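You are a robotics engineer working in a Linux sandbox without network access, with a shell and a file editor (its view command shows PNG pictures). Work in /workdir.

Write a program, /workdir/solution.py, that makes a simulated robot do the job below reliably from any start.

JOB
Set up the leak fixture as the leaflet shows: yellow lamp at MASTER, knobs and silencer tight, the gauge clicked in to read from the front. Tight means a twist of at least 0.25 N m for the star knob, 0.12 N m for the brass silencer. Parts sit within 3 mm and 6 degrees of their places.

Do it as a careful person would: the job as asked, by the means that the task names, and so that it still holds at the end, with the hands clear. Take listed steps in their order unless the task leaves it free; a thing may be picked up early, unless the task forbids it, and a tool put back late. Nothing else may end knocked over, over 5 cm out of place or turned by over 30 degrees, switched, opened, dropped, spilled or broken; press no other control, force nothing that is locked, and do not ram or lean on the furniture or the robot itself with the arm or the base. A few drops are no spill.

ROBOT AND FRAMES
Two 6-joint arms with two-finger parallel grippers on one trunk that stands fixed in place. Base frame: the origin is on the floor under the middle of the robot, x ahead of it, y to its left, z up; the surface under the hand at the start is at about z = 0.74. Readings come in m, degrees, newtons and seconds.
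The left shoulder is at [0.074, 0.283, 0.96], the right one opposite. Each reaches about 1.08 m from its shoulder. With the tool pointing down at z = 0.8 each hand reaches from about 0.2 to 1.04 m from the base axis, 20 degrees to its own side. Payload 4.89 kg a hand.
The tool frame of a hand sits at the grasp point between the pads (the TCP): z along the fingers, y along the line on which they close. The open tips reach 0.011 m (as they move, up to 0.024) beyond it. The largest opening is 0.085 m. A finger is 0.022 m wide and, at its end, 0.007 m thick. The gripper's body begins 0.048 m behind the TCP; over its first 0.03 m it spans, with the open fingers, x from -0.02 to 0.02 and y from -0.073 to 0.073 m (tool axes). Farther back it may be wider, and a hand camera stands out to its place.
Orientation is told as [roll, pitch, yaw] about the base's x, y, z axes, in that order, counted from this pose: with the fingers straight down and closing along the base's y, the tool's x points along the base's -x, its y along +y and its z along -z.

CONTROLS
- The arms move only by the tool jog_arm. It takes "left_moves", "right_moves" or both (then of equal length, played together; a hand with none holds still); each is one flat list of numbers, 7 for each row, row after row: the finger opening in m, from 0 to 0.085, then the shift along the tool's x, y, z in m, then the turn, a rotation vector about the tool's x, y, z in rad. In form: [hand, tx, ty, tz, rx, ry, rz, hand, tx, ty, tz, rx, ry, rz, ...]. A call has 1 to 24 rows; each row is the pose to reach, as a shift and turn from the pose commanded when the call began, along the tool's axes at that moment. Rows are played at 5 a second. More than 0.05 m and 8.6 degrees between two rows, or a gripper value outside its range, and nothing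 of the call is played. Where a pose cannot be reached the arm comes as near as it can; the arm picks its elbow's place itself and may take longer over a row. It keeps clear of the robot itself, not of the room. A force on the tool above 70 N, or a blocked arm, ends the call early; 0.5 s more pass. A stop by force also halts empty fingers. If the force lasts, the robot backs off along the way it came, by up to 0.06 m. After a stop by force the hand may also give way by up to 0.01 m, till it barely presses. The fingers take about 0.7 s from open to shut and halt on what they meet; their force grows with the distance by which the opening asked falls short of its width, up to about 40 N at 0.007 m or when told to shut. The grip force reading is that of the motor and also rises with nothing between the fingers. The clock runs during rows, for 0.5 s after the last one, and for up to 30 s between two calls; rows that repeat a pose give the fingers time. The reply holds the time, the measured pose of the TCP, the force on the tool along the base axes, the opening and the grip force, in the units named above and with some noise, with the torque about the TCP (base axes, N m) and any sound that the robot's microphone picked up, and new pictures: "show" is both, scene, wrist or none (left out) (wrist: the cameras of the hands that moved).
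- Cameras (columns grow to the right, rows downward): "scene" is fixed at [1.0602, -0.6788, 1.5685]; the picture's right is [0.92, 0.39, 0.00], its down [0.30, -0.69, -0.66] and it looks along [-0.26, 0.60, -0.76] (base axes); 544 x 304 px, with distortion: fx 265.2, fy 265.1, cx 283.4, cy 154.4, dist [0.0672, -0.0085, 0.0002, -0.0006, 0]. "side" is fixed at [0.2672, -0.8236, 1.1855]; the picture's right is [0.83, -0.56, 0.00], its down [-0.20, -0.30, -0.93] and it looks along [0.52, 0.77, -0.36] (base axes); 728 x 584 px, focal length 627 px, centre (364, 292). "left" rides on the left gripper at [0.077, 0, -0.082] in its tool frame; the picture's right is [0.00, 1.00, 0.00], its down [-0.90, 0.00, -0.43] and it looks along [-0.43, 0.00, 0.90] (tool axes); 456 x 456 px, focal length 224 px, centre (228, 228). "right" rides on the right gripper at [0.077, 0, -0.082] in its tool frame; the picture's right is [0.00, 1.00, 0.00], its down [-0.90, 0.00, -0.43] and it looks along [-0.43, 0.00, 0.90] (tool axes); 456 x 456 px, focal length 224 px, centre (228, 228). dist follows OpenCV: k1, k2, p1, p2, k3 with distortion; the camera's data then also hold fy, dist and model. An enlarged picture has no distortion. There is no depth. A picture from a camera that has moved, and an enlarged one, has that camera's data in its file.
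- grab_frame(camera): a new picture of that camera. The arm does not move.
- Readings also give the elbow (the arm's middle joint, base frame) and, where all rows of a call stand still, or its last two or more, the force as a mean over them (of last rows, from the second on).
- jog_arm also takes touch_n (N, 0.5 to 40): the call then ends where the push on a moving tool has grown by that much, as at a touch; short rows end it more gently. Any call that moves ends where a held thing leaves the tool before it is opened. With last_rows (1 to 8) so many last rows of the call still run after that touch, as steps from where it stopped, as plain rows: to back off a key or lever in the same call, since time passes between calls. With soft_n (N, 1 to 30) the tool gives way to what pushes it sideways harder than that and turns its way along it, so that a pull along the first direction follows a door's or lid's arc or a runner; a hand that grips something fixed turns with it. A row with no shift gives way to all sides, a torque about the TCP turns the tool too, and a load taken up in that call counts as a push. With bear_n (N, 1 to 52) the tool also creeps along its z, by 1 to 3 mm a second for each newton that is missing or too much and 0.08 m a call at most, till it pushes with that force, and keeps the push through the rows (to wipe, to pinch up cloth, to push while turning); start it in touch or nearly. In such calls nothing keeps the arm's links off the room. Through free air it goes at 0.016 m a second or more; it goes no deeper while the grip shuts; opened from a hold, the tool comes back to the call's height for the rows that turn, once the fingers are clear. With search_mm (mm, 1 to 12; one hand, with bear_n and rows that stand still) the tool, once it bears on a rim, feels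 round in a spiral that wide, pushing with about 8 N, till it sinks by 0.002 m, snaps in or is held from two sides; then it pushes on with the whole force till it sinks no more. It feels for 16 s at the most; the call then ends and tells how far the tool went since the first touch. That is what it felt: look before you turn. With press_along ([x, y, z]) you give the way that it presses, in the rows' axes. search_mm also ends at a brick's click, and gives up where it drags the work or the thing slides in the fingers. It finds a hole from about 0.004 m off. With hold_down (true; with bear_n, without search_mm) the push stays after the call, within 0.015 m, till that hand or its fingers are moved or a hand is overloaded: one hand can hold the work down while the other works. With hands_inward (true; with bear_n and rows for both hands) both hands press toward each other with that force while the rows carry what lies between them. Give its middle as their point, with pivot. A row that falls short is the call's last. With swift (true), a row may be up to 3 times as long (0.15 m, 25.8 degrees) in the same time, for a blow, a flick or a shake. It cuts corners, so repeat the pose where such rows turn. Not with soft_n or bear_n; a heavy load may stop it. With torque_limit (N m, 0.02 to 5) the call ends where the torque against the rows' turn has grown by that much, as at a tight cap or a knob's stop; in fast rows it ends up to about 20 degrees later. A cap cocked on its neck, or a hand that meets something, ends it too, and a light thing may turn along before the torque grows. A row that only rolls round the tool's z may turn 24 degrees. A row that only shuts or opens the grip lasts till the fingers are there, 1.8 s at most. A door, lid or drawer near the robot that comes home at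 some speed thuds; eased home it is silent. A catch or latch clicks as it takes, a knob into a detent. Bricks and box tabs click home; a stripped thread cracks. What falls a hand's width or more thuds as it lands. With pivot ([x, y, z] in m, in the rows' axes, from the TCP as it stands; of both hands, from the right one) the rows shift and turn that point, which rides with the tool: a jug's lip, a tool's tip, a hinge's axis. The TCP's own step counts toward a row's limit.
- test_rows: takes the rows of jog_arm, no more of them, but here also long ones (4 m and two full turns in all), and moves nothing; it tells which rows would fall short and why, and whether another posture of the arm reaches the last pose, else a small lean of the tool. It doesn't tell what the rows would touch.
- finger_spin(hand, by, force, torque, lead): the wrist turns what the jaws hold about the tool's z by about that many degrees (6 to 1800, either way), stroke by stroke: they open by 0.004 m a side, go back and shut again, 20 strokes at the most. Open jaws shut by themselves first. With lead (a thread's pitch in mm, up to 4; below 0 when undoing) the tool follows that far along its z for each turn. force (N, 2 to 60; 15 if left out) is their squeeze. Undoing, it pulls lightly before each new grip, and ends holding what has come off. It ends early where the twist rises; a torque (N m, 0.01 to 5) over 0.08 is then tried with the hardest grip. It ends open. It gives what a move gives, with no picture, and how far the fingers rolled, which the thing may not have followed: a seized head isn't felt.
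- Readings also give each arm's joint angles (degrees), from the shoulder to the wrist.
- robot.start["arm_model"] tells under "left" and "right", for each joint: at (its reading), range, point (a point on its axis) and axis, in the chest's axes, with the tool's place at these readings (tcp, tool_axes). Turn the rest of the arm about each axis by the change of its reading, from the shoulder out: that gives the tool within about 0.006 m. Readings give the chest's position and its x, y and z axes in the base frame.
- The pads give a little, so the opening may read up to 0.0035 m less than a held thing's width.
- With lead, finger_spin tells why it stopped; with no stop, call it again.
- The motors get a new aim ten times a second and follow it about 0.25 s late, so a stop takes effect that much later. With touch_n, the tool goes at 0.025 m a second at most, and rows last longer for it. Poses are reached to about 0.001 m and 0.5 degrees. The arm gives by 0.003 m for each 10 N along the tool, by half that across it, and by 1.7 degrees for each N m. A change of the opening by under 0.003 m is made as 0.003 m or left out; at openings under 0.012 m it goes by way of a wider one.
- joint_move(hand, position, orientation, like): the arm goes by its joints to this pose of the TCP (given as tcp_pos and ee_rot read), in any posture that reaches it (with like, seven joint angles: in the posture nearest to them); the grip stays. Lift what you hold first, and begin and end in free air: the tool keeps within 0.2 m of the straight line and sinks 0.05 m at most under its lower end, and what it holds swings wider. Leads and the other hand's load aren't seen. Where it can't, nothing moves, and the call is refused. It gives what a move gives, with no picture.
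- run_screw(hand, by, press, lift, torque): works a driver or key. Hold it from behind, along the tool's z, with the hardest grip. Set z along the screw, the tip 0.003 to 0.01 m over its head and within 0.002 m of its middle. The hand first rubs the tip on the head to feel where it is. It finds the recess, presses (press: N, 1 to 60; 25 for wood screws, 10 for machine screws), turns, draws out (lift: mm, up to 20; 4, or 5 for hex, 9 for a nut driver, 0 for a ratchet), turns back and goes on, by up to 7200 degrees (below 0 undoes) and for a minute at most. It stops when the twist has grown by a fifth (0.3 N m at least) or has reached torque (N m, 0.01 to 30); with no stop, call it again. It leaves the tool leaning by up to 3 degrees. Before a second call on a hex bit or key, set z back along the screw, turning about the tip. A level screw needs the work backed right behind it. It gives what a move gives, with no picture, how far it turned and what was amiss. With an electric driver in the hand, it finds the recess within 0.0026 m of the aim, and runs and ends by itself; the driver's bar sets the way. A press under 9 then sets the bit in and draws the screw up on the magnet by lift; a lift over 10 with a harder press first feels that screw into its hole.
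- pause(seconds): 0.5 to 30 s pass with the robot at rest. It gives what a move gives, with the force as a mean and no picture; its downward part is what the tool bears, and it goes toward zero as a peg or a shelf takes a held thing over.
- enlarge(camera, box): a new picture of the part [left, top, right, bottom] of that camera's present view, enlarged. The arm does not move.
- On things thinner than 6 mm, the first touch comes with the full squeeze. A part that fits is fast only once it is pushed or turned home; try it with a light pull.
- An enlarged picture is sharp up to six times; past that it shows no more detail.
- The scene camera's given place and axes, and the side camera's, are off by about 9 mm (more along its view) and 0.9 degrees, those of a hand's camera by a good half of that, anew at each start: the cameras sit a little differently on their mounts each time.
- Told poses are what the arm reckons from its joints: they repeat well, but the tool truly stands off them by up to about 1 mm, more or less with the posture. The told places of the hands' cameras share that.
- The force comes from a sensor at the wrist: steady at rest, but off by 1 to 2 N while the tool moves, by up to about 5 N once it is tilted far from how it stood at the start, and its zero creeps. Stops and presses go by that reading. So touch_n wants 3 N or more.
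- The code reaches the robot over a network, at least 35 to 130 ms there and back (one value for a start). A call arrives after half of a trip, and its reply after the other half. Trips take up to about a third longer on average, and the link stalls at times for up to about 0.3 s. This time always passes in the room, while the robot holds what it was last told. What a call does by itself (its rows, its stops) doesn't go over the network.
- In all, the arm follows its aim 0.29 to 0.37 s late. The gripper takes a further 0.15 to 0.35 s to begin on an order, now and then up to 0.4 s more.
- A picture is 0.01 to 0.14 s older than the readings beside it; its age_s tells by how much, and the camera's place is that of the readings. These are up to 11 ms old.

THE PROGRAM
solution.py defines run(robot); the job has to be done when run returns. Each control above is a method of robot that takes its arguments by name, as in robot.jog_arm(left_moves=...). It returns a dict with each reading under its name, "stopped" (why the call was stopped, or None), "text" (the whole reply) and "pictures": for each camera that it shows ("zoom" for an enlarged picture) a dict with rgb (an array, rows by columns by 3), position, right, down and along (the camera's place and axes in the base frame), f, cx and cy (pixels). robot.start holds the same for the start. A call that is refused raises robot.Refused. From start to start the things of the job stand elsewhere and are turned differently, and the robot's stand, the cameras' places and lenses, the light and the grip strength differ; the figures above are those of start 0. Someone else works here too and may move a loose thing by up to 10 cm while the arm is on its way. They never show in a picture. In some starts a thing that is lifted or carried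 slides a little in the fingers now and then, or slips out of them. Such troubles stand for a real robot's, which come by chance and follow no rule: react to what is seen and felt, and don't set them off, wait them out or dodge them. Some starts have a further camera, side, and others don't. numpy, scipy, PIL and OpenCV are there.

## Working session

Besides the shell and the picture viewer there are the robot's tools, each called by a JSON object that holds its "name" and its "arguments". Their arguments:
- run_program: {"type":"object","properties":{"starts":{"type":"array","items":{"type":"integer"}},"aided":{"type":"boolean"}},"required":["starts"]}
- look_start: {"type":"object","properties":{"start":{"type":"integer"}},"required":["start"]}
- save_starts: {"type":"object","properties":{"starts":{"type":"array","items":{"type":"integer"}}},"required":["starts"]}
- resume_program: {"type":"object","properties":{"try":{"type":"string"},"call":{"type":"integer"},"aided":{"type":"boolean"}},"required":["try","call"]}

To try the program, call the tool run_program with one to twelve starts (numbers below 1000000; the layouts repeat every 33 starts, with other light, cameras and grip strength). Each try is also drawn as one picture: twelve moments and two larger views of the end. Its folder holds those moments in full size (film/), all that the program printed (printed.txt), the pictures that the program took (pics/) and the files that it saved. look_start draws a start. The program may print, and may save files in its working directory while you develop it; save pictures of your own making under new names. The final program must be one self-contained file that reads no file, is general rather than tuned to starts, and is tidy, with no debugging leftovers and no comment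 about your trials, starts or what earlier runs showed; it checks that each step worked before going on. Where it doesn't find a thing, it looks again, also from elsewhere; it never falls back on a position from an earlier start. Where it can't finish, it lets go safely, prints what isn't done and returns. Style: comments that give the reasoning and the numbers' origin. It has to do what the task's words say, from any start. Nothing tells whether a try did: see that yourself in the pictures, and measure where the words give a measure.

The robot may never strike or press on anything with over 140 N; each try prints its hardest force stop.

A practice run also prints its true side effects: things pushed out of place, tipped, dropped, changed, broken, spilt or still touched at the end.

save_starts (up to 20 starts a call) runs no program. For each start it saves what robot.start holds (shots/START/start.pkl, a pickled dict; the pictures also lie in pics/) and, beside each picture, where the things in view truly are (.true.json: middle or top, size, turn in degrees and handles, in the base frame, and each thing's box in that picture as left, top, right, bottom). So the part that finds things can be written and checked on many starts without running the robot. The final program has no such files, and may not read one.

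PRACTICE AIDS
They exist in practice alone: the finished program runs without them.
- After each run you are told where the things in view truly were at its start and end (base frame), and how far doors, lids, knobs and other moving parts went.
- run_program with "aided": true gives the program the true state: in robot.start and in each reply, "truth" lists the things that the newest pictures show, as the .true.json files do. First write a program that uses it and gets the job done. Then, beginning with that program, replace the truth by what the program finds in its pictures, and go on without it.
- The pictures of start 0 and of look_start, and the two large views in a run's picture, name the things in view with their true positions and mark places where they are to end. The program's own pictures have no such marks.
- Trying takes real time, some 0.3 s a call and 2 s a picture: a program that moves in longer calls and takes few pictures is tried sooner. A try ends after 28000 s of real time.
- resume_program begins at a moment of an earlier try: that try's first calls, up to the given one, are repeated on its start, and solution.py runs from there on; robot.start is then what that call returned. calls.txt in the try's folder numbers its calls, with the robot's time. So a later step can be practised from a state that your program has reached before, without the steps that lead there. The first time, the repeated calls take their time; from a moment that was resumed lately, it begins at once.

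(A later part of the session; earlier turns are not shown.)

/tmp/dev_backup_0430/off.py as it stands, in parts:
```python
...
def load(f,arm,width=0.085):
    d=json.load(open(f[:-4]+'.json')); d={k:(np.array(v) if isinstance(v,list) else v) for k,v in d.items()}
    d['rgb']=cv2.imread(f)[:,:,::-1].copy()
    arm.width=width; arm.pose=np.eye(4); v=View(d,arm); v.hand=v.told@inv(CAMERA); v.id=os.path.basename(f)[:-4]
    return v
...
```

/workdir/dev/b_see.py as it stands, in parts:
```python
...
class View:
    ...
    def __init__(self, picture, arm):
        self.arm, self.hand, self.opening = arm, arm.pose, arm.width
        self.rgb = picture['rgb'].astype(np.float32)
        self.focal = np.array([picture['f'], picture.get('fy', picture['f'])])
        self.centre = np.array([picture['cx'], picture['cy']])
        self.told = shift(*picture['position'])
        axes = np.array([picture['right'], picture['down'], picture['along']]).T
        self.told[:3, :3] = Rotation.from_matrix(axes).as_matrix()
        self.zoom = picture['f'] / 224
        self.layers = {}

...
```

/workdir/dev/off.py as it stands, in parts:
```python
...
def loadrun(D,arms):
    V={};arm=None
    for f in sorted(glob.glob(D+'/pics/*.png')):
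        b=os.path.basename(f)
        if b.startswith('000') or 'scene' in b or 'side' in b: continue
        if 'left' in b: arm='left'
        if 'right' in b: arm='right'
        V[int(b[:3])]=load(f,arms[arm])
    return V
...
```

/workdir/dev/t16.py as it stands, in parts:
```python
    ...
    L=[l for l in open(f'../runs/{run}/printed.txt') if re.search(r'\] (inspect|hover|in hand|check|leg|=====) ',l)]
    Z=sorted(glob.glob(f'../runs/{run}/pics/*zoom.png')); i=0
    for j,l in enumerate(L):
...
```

```bash
cd /workdir; sed -n 1270,1700p solution.py
```

```text
                break
        view = arm.close_up(part.middle(), part.radius() + 0.018)
        pose, share = standing_pose(view, part)
        if share > CLEAR:
            part.pose = pose
        return share > CLEAR

    def seen_in_place(self, part, place):
        """Whether a close look shows the part in its place. If so, its pose is set there, turned as it is seen."""
        arm, kind = self.working_arm(), KINDS[part.name]
        seated = Thing(part.name, arm.plate @ place)
        self.look(arm, seated.middle(), yaw_of(arm.pose), 0.09)
        view = arm.close_up(seated.middle(), seated.radius() + 0.012)
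        spread = (2, 2, 2, 3, 3, 10 * bool(kind.corners))
        pose, share = best_fit(view, part.name, spun(seated.pose, kind), spread, 0.005)
        if part.name == 'gauge':
            pose = with_dial(view, pose)
        spin = turn('z', yaw_of(inv(seated.pose) @ pose) * (part.name != 'bar'))
        if share < SURE or apparent_shift(view, seated, pose @ inv(spin)) > 2.5 * MM:
            return False
        part.pose = seated.pose @ spin
        return True

    def examine(self, part, point, aside=0):
        """Measures from two sides a part that may lie at the point in any way. Returns what is seen, or None."""
        arm, views, spots = self.nearer_arm(point), [], []
        for yaw in (aside + 50 * arm.sign, aside - 50 * arm.sign):
            self.look(arm, point, yaw, 0.1 + part.radius())
            spots.append(self.bench.stray(arm.picture(), part, point, 0.06))
            if spots[-1] is None:
                return None
            views.append(arm.close_up(spots[-1], part.radius() + 0.02))
        pose, share = fallen_pose(views, part.name, spots)
        return Thing(part.name, pose) if share > PLAIN else None

    def hunt(self, part):
        """Looks for a part round its last place, and then all over the bench. Failing that it looks again from
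        other sides, since the part may lie behind something or show a face of another colour."""
        last_seen, mistakes = part.middle()[:2], {0: [], 40: [], -40: []}
        places = product((0.88, 0.6), (0.15, 0.45, -0.15, -0.45))
        places = last_seen, *sorted(places, key=lambda place: np.linalg.norm(place - last_seen))
        for aside, place in product(mistakes, places):
            arm, point = self.nearer_arm(place), np.array([*place, BENCH + 0.025])
            self.look(arm, point, aside, 0.22)
            view = arm.picture()
            self.bench.refresh(view, but=part)
            for _ in range(3):
                spot = self.bench.stray(view, part, point, 0.25, mistakes[aside])
                if spot is None:
                    break
                found = self.examine(part, spot, aside)
                if found:
                    return self.bench.put(part, found.pose)
                mistakes[aside].append(spot)
        raise Trouble('it was not found')

    def find(self, part, place):
        """Measures anew where a loose part is."""
        seat = self.arms[0].plate @ place
        if np.linalg.norm((part.middle() - seat[:3, 3])[:2]) < 0.04 and self.seen_in_place(part, place):
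            return
        if part.is_upright():
            leg = plan(self.bench, part, place, self.arms)
            arm, yaw = self.nearer_arm(part.middle()), 0
            if leg.cost < np.inf:  # the look is taken by the hand that will grip it, turned as for the grip
                arm, yaw = leg.arm, yaw_of(part.pose @ leg.grip)
            if self.inspect(arm, part, yaw):
                return
        self.hunt(part)

    # ---- handling a part

    def take(self, part, leg):
        arm = leg.arm
        hover = max(np.ptp(part.points()[:, 2]) + 0.01, 0.03)
        arm.grip = leg.width + GAP
        # The last 12 mm run square to the closing line, so that the pads of a sloping grip pass the part.
        closing = (part.pose @ leg.grip)[:3, 1]
        before = shift(*0.012 * unit(UP - closing[2] * closing))
        self.travel(arm, raised(before @ part.pose @ leg.grip, hover - 0.012), rest=2)
        # A last look, since someone may have moved it while the hand was on its way.
        view = arm.close_up(part.middle(), part.radius() + 0.01)
        pose, share = slid_on_bench(view, part)
        if share < 0.3 * self.bench.in_sight(view, part):  # the bare bench gives 0.1 at the most
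            raise Trouble('it is not where it was seen')
        part.pose = pose
        grasp = part.pose @ leg.grip
        arm.settle(raised(before @ grasp, hover - 0.012))
        if arm.move(before @ grasp, grasp, step=0.004, touch_n=5) and arm.pose[2, 3] > grasp[2, 3] + 2 * MM:
            raise Trouble('the fingers met something on the way down')
        arm.set_grip(0)
        if not arm.holds(leg.width):
            raise Trouble('the fingers did not close on it')
        self.load = Load(arm, part, leg.grip, leg.width)

    def check_hold(self):
        if not self.load.arm.holds(self.load.width):
            raise Trouble('it slipped out of the fingers')

    def lift(self):
        """Draws the held part straight up out of whatever it stands in; the heaviest, the bar, weighs under 9 N."""
        arm = self.load.arm
        stuck = arm.touch(raised(arm.pose, 0.022), 12)
        self.check_hold()
        if stuck:
            raise Trouble('it does not come loose')

    def has_slid(self):
        """Looks whether the part has moved in the fingers, and if so notes how it is held now."""
        arm, part, grip, width = self.load
        self.check_hold()
        part.pose = arm.pose @ inv(grip)
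        view = arm.close_up(part.middle(), part.radius() + 0.012)
        pose, share = held_pose(view, part)
        if share < SURE or apparent_shift(view, part, pose) < 0.7 * MM + part.radius() / 100:
            return False
        self.load = Load(arm, part, inv(pose) @ arm.pose, width)
        return True

    def carry(self, frame, costs, height):
        """Brings the held part to this height over the frame, turned the easiest way. Returns the hand's pose
        that would set it down there."""
        arm, part = self.load[:2]
        options = costs(Hold(self.load.grip, self.load.width, 0), self.bench.heights(part))
        if options.min() == np.inf:
            raise Trouble('there is no room to set it down')
        frame = frame @ SPUN[options.argmin()]
        for _ in range(3):
            self.travel(arm, raised(frame @ self.load.grip, height + 0.012), rest=2)
            if not self.has_slid():
                break
        goal = frame @ self.load.grip
        if not arm.reaches(goal, -0.004):
            raise Trouble('it has slid too far')
        arm.settle(raised(goal, height + 0.004))
        return goal

    def let_go(self):
        arm, part, grip, width = self.load
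        part.pose, self.load = arm.pose @ inv(grip), None
        arm.set_grip(width + GAP)
        arm.move(raised(arm.pose, 0.045), step=0.02)

    def set_down(self, stop):
        """Leaves the held part on the bench."""
        arm, part = self.load[:2]
        turns = turn_costs(part.name, False)
        goal = self.carry(stop, lambda hold, maps: hand_costs(arm, stop, hold, maps) + turns, 0.004)
        arm.touch(raised(goal, -6 * MM), 3.5, 0.0015)
        self.let_go()

    def seat(self, place):
        """Puts the held part in its place on the plate."""
        arm, part = self.load[:2]
        name, entry = part.name, KINDS[part.name].entry * MM
        turns = turn_costs(name, True)
        goal = self.carry(arm.plate @ place, lambda hold, maps: seat_costs(arm, name, place, hold, maps) + turns, entry)
        # The ring is let go at the top of the collar, a thread has yet to be turned in, and the gauge to be clicked in.
        short = THREADS[name].travel if name in THREADS else {'ring': KINDS[name].entry, 'gauge': 3}.get(name, 0)
        depth = raised(goal, short * MM)

        def is_down():
            self.check_hold()
            return arm.pose[2, 3] < depth[2, 3] + 2.5 * MM

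        arm.heard = ''
        arm.touch(raised(depth, -5 * MM), 4, 0.002)
        if not is_down() and name != 'ring':
            arm.bear(8)
            if not is_down():
                arm.bear(10, search_mm=4)
        if not is_down():
            raise Trouble('it does not go into its place')
        if name in THREADS:
            self.start_thread()
        if name == 'gauge':
            self.click_in()
        self.check_hold()
        self.let_go()
        part.pose, part.loose = arm.plate @ place, False

    def reach_down(self, arm, goal, opening, past=0.0):
        """Lowers the open fingers round a seated part. Returns how far above the goal they stopped."""
        arm.grip = opening
        self.travel(arm, raised(goal, 0.03))
        arm.settle(raised(goal, 0.03))
        arm.touch(raised(goal, -past), 5, 0.003)
        return arm.pose[2, 3] - goal[2, 3]

    def press_ring(self, arm, place):
        """Pushes the ring flat onto its seat with both finger tips, which clear the collar by 2 mm,
        or by more if one has landed on it."""
        seat = arm.plate @ place
        maps = self.bench.heights(*[thing for thing in self.bench.things if not thing.loose])
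        for opening in (51.5, 54.5):
            ways = [hold_at((0, 0, 5.5), tilt, 9 * np.sign(tilt), opening, tilt / 15) for tilt in (0, 10, 20, 30)]
            costs = np.array([hand_costs(arm, seat, way, maps) for way in ways])
            if costs.min() == np.inf:
                raise Trouble('there is no room to press it down')
            way, spin = np.unravel_index(costs.argmin(), costs.shape)
            goal = seat @ SPUN[spin] @ ways[way].pose
            if self.reach_down(arm, goal, opening * MM, 4 * MM) > 1.5 * MM:
                arm.bear(10)
            down = arm.pose[2, 3] < goal[2, 3] + 3 * MM
            arm.move(raised(arm.pose, 0.03), step=0.02)
            if down:
                return

    def push(self, part):
        """Pushes a part that the fingers can't get round out of its corner, with their shut tips."""
        arm, start, way = plan_pushing(self.bench, part, self.arms)
        if self.reach_down(arm, start, 0) > 3 * MM:
            raise Trouble('the fingers met something on the way down')
        arm.touch(shift(*way) @ start, 12)
        gone = (arm.pose - start)[:2, 3]
        back = shift(*-5 * MM * unit(way)) @ arm.pose
        arm.move(back, raised(back, 0.045), step=0.02)
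        part.pose = shift(*0.7 * gone) @ part.pose

    def is_fast(self):
        """Tries the held part with a light pull."""
        arm = self.load.arm
        start = arm.pose
        fast = arm.touch(raised(start, 12 * MM), 5, 0.001)
        self.check_hold()
        if fast:
            arm.move(start, rest=2)
        return fast

    def start_thread(self):
        arm, part, grip, _ = self.load
        pose = arm.pose @ inv(grip)
        arm.play([raised(pose, -0.01 * MM * degrees) @ turn('z', -degrees) @ grip for degrees in range(6, 61, 6)],
                 torque_limit=1.5 * THREADS[part.name].tight)
        if not self.is_fast():
            raise Trouble('the thread did not take')

    def click_in(self):
        """The coupler snaps at 20 to 24 N; at 28 N the gauge begins to slide in the fingers."""
        arm = self.load.arm
        for force in (24, 28):
            if 'snap' not in arm.heard:
                arm.bear(force, rows=6)
        if 'snap' not in arm.heard and not self.is_fast():
            raise Trouble('it did not click in')

    def tighten(self, part, place):
        """Turns a started thread home, stroke by stroke, and then on till it is tight."""
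        pitch, travel, clear, tight = THREADS[part.name]
        arm, hold, first, span = plan_turning(self.bench, part, place, self.arms)
        seat, to_go = arm.plate @ place, travel / pitch * 360 - 60

        def stroke(degrees):
            return raised(seat, max(to_go - degrees, 0) / 360 * pitch * MM) @ turn('z', first - degrees) @ hold.pose

        def turned_by():
            return wrap(first - yaw_of(inv(seat) @ arm.pose @ inv(hold.pose)) - span / 2) + span / 2

        def torque():
            return (arm.moment + np.cross(arm.pose[:3, 3] - seat[:3, 3], arm.force))[2]

        def gets_tight():
            """Turns on in small steps with the hardest grip. The reading jitters by up to 0.15 N m,
            so six steps have to show a third more twist than is asked."""
            zero, twists, high = torque(), [], 0
            arm.set_grip(0)
            while high < 6 and turned_by() < span - 3 and len(twists) < 40:
                arm.play([seat @ turn('z', -3) @ inv(seat) @ arm.pose] * 3)
                twists.append(torque() - zero)
                high += twists[-1] > 1.33 * tight
                if len(twists) > 5 and max(twists[-6:]) < tight / 2:
                    break  # it still turns freely
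            arm.set_grip(clear * MM)
            return high == 6

        if self.reach_down(arm, stroke(0), clear * MM) > 3 * MM:
            raise Trouble('the fingers met something on the way down')
        while to_go > -1800:
            # Fast strokes take a light grip, which slips before the thread can come to harm.
            swift, aim = to_go - span > 100, arm.pose
            arm.set_grip(hold.width - 5 * MM if to_go > 0 else 0)
            if not arm.holds(hold.width):
                raise Trouble('the fingers did not close on it')
            steps = np.linspace(0, span, int(span / (20 if swift else 8)) + 2)[1:]
            stopped = arm.play([stroke(degrees) for degrees in steps], aim, torque_limit=tight / 2 + 0.09, swift=swift)
            arm.set_grip(clear * MM)
            if stopped and turned_by() < span - 24 and gets_tight():
                arm.move(raised(arm.pose, 0.045), step=0.02)
                return
            done, aim = turned_by(), arm.pose if stopped else stroke(span)
            to_go -= max(done, 20)
            steps = np.linspace(done, 0, int(abs(done) / 20) + 2)[1:]
            if arm.play([stroke(degrees) for degrees in (*steps, 0)], aim, swift=True):
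                raise Trouble('the fingers met something as they swung back')
        raise Trouble('it does not get tight')

    def swivel(self, part, place, degrees):
        """Turns the gauge in its coupler, as far as one stroke allows."""
        arm, hold, first, span = plan_turning(self.bench, part, place, self.arms)
        degrees = np.clip(degrees, -span, span)
        poses = [arm.plate @ place @ turn('z', first - span / 2 + degrees * part_way) @ hold.pose
                 for part_way in np.linspace(-0.5, 0.5, int(abs(degrees) / 7) + 2)]
        if self.reach_down(arm, poses[0], hold.width + GAP) > 3 * MM:
            raise Trouble('the fingers met something on the way down')
        arm.set_grip(0)
        arm.play(poses + poses[-1:] * 2)
        arm.set_grip(hold.width + GAP)
        arm.move(raised(arm.pose, 0.045), step=0.02)

    def check(self, part, place):
        """Makes sure that the part sits in its place. One picture can mislead, so a doubt is settled from two sides."""
        seat = part.pose = self.working_arm().plate @ place
        if not self.seen_in_place(part, place):
            found = self.examine(part, part.middle())
            if found is None or not found.is_over(seat, 3 * MM, 6):
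                raise Trouble('it does not sit in its place')
            part.pose = found.pose

    # ---- the steps

    def bring(self, part, place):
        """Takes the part to its place, or one leg of the way there."""
        seat, entry = self.arms[0].plate @ place, KINDS[part.name].entry * MM
        leg = plan(self.bench, part, place, self.arms)
        # A part that has slipped may have fallen into its place by itself. A ring that lies level on the collar
        # only wants pressing; one that hangs aslant would be pressed off its seat, so it is taken up again.
        begun = part.is_over(seat, entry + 3 * MM, 20)
        if (part.name == 'ring' and begun and part.is_upright()
                or part.name not in (*THREADS, 'gauge') and part.is_over(seat, 2 * MM, 4)):
            part.pose, part.loose = seat, False
            return
        if leg.cost == np.inf:
            return self.push(part)
        self.take(part, leg)
        if begun and part.name in (*THREADS, 'gauge') and self.is_fast():
            self.let_go()
            part.loose = False
            return
        self.lift()
        if leg.stop is None:
            self.seat(place)
        else:
            self.set_down(leg.stop)

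    def secure(self, part, place):
        """Presses or screws a part home that is in its place, and checks it."""
        if part.name == 'ring':
            self.press_ring(self.working_arm(), place)
        if part.name in THREADS:
            self.tighten(part, place)
        for _ in range(5):
            self.check(part, place)
            askew = yaw_of(inv(self.working_arm().plate @ place) @ part.pose)
            if part.name != 'gauge' or abs(askew) < 2.5:
                return
            self.swivel(part, place, -askew)
        raise Trouble('it does not face the front')

    def make_safe(self):
        """After a trouble: lays down what is still held, and lifts the hands clear."""
        if self.load:
            arm, part, grip, width = self.load
            stuck = arm.touch(raised(arm.pose, KINDS[part.name].entry * MM + 0.012), 10, 0.002)
            part.pose = arm.pose @ inv(grip)
            if not arm.holds(width):
                part.pose, self.load = shift(*part.middle()[:2], BENCH) @ turn('z', yaw_of(part.pose)), None
            elif stuck:
                self.let_go()
            else:
                spot = self.bench.free_spot(part)[:3, 3] - [*part.middle()[:2], part.points()[:, 2].min()]
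                self.travel(arm, shift(*spot + 0.04 * UP) @ arm.pose)
                arm.touch(raised(arm.pose, -0.05), 3.5, 0.002)
                self.let_go()
        for arm in self.arms:
            if arm.pose[2, 3] < 0.95:
                arm.set_grip(max(arm.grip, arm.width + GAP))
                arm.move(raised(arm.pose, 0.045), step=0.02)

    def fit(self, name, place):
        """One step of the leaflet. After any trouble the part is looked for anew."""
        # Of two like parts, that on the side of the place. One that the survey has missed is looked for first.
        parts = [thing for thing in self.bench.things if thing.name == name and thing.loose]
        part = max(parts, key=lambda part: part.pose[1, 3] * place[1, 3], default=None)
        for attempt in range(ATTEMPTS):
            try:
                if attempt:
                    self.make_safe()
                if part is None:
                    part = self.hunt(Thing(name, shift(0.7, 0, BENCH)))
                for _ in range(5):
                    self.find(part, place)
                    self.bring(part, place)
                    if not part.loose:
                        return self.secure(part, place)
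            except Trouble as trouble:
                print(f'{name}: {trouble}')
                if part:
                    part.loose = True
        raise Trouble(f'the {name} could not be fitted')

    def withdraw(self):
        for _ in range(3):
            try:
                if self.load or any(arm.pose[2, 3] < 0.83 for arm in self.arms):
                    self.make_safe()
                for arm in self.arms if self.bench else []:
                    self.travel(arm, arm.home)
                return
            except Trouble as trouble:
                print(f'On the way back: {trouble}')


def run(robot):
    job, to_do = Job(robot), list(STEPS)
    try:
        job.survey()
        while to_do:
            name, y, z = to_do[0]
            job.fit(name, shift(0, y * MM, z * MM) @ turn('z', 90 if name == 'bar' else 0))
            to_do.pop(0)
        print('The fixture is set up.')
    except Trouble as trouble:
        print(f'Stopped: {trouble}. Not done:', ', '.join(name for name, _, _ in to_do))
    job.withdraw()
```

```bash
cd /workdir; python3 - <<'P'
import glob, cv2, numpy as np, json, os
Y={'25':.05,'26':-.1,'27':-.1,'28':.05,'29':-.05,'30':-.05,'31':-.05,'32':.05,'56':-.05,'105':-.05,'212':0,'340':.05}
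def ortho(p, cx, cy, z, hx, hy, px):
    j=json.load(open(p[:-4]+'.json')); im=cv2.imread(p)
    R=np.array([j['right'],j['down'],j['along']]); o=np.array(j['position'])
    xs=np.arange(hx,-hx,-px)+cx; ys=np.arange(hy,-hy,-px)+cy
    X,Yy=np.meshgrid(xs,ys,indexing='ij'); P=(np.stack([X,Yy,0*X+z],-1)-o)@R.T
    u=j['cx']+j['f']*P[...,0]/P[...,2]-.5; v=j['cy']+j['f']*P[...,1]/P[...,2]-.5
    inside=((u>0)&(u<im.shape[1])&(v>0)&(v<im.shape[0])&(P[...,2]>0)).mean()
    return cv2.remap(im,np.float32(u),np.float32(v),cv2.INTER_CUBIC), inside, j['f']/P[...,2].mean()
tiles=[]
for r in sorted(glob.glob('runs/049_*')+glob.glob('runs/050_*')):
    s=r.split('start')[1]; y=Y[s]
    ps=sorted(glob.glob(r+'/pics/*.png'))
    g=None
    for p in [p for p in ps if 'zoom' in p][::-1]:
        im,ins,res=ortho(p,.89,y+.175,.812,.026,.026,.052/160-1e-9)
        if ins>.9: g=im[:160,:160]; break
    best=None
    for p in [p for p in ps if ('left' in p or 'right' in p) and int(os.path.basename(p)[:3])<24]:
        im,ins,res=ortho(p,.875,y+.02,.762,.04,.065,.08/160-1e-9)
        if ins>.99 and (best is None or res>best[0]): best=(res,im[:160,:260])
    t=np.hstack([g,best[1]]).copy(); cv2.putText(t,s,(2,14),0,.5,(0,255,255),1); tiles.append(t)
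cv2.imwrite('/tmp/endcheck.png',np.vstack([np.hstack(tiles[i:i+3]) for i in range(0,12,3)]))
P
```

```text
(no output)
```

View /tmp/endcheck.png

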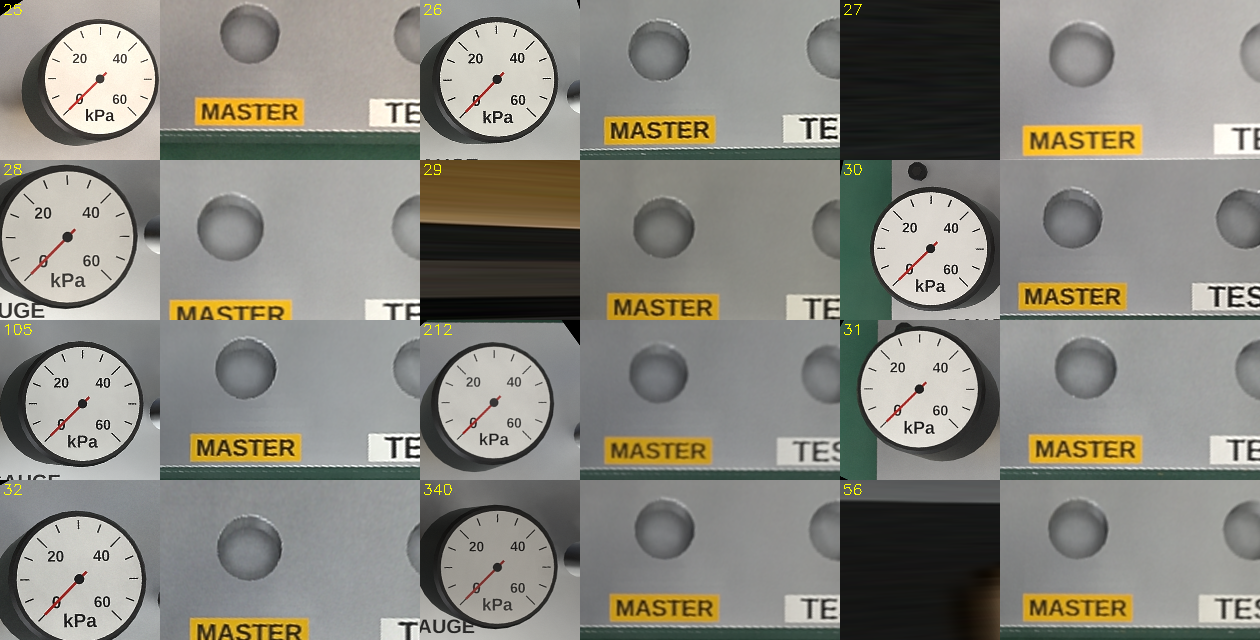

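```bash
cd /workdir; python3 - <<'P'
import glob, cv2, numpy as np, json, os
Y={'049_start27':-.1,'049_start29':-.05,'050_start56':-.05}
tiles=[]
for r,y in Y.items():
    for p in sorted(glob.glob('runs/'+r+'/pics/*zoom.png'))[::-1]:
        j=json.load(open(p[:-4]+'.json')); o=np.array(j['position'])
        if np.linalg.norm(o-[.89,y+.175,.812])>.26: continue
        im=cv2.imread(p); R=np.array([j['right'],j['down'],j['along']])
        t=np.linspace(.03,-.03,240); X,Yy=np.meshgrid(t+.89,t+y+.175,indexing='ij'); P=(np.stack([X,Yy,0*X+.812],-1)-o)@R.T
        u=j['cx']+j['f']*P[...,0]/P[...,2]-.5; v=j['cy']+j['f']*P[...,1]/P[...,2]-.5
        if ((u>0)&(u<im.shape[1])&(v>0)&(v<im.shape[0])).mean()<.85: continue
        g=cv2.remap(im,np.float32(u),np.float32(v),cv2.INTER_CUBIC); cv2.putText(g,r[9:]+' '+os.path.basename(p),(2,14),0,.5,(0,255,255),1); tiles.append(g); break
cv2.imwrite('/tmp/endcheck2.png',np.hstack(tiles))
P
grep -c "left the tool\|slipped" runs/049_*/printed.txt runs/050_*/printed.txt; grep -h . runs/049_*/printed.txt runs/050_*/printed.txt | cut -c1-60 | sed 's/row [0-9]*//' | sort | uniq -c; grep -nE "open\(|pickle|truth|imwrite|import os" solution.py; md5sum solution.py
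```

```text
runs/049_start25/printed.txt:2
runs/049_start26/printed.txt:0
runs/049_start27/printed.txt:0
runs/049_start28/printed.txt:0
runs/049_start29/printed.txt:0
runs/049_start30/printed.txt:0
runs/050_start105/printed.txt:1
runs/050_start212/printed.txt:2
runs/050_start31/printed.txt:0
runs/050_start32/printed.txt:0
runs/050_start340/printed.txt:0
runs/050_start56/printed.txt:0
     12 The fixture is set up.
      1 bell: stopped in  (left hand): the held thing left the
      1 black lamp: stopped in  (left hand): the held thing le
      3 knob: the thread did not take
      2 nest: it is not where it was seen
      1 nest: stopped in  (left hand): the held thing left the
      1 nest: stopped in  (right hand): the held thing left the
      1 ring: stopped in  (right hand): the held thing left th
      1 ring: the fingers did not close on it
      1 silencer: the thread did not take
98bce4b0b8fcfba262e1d568c57c956d  solution.py
```

View /tmp/endcheck2.png

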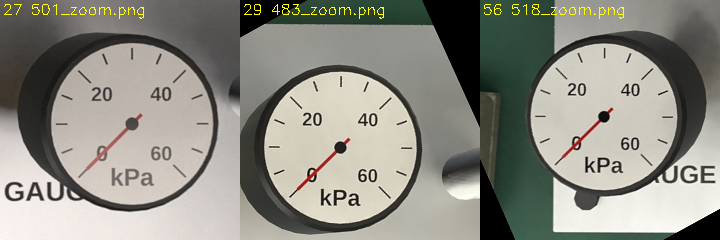

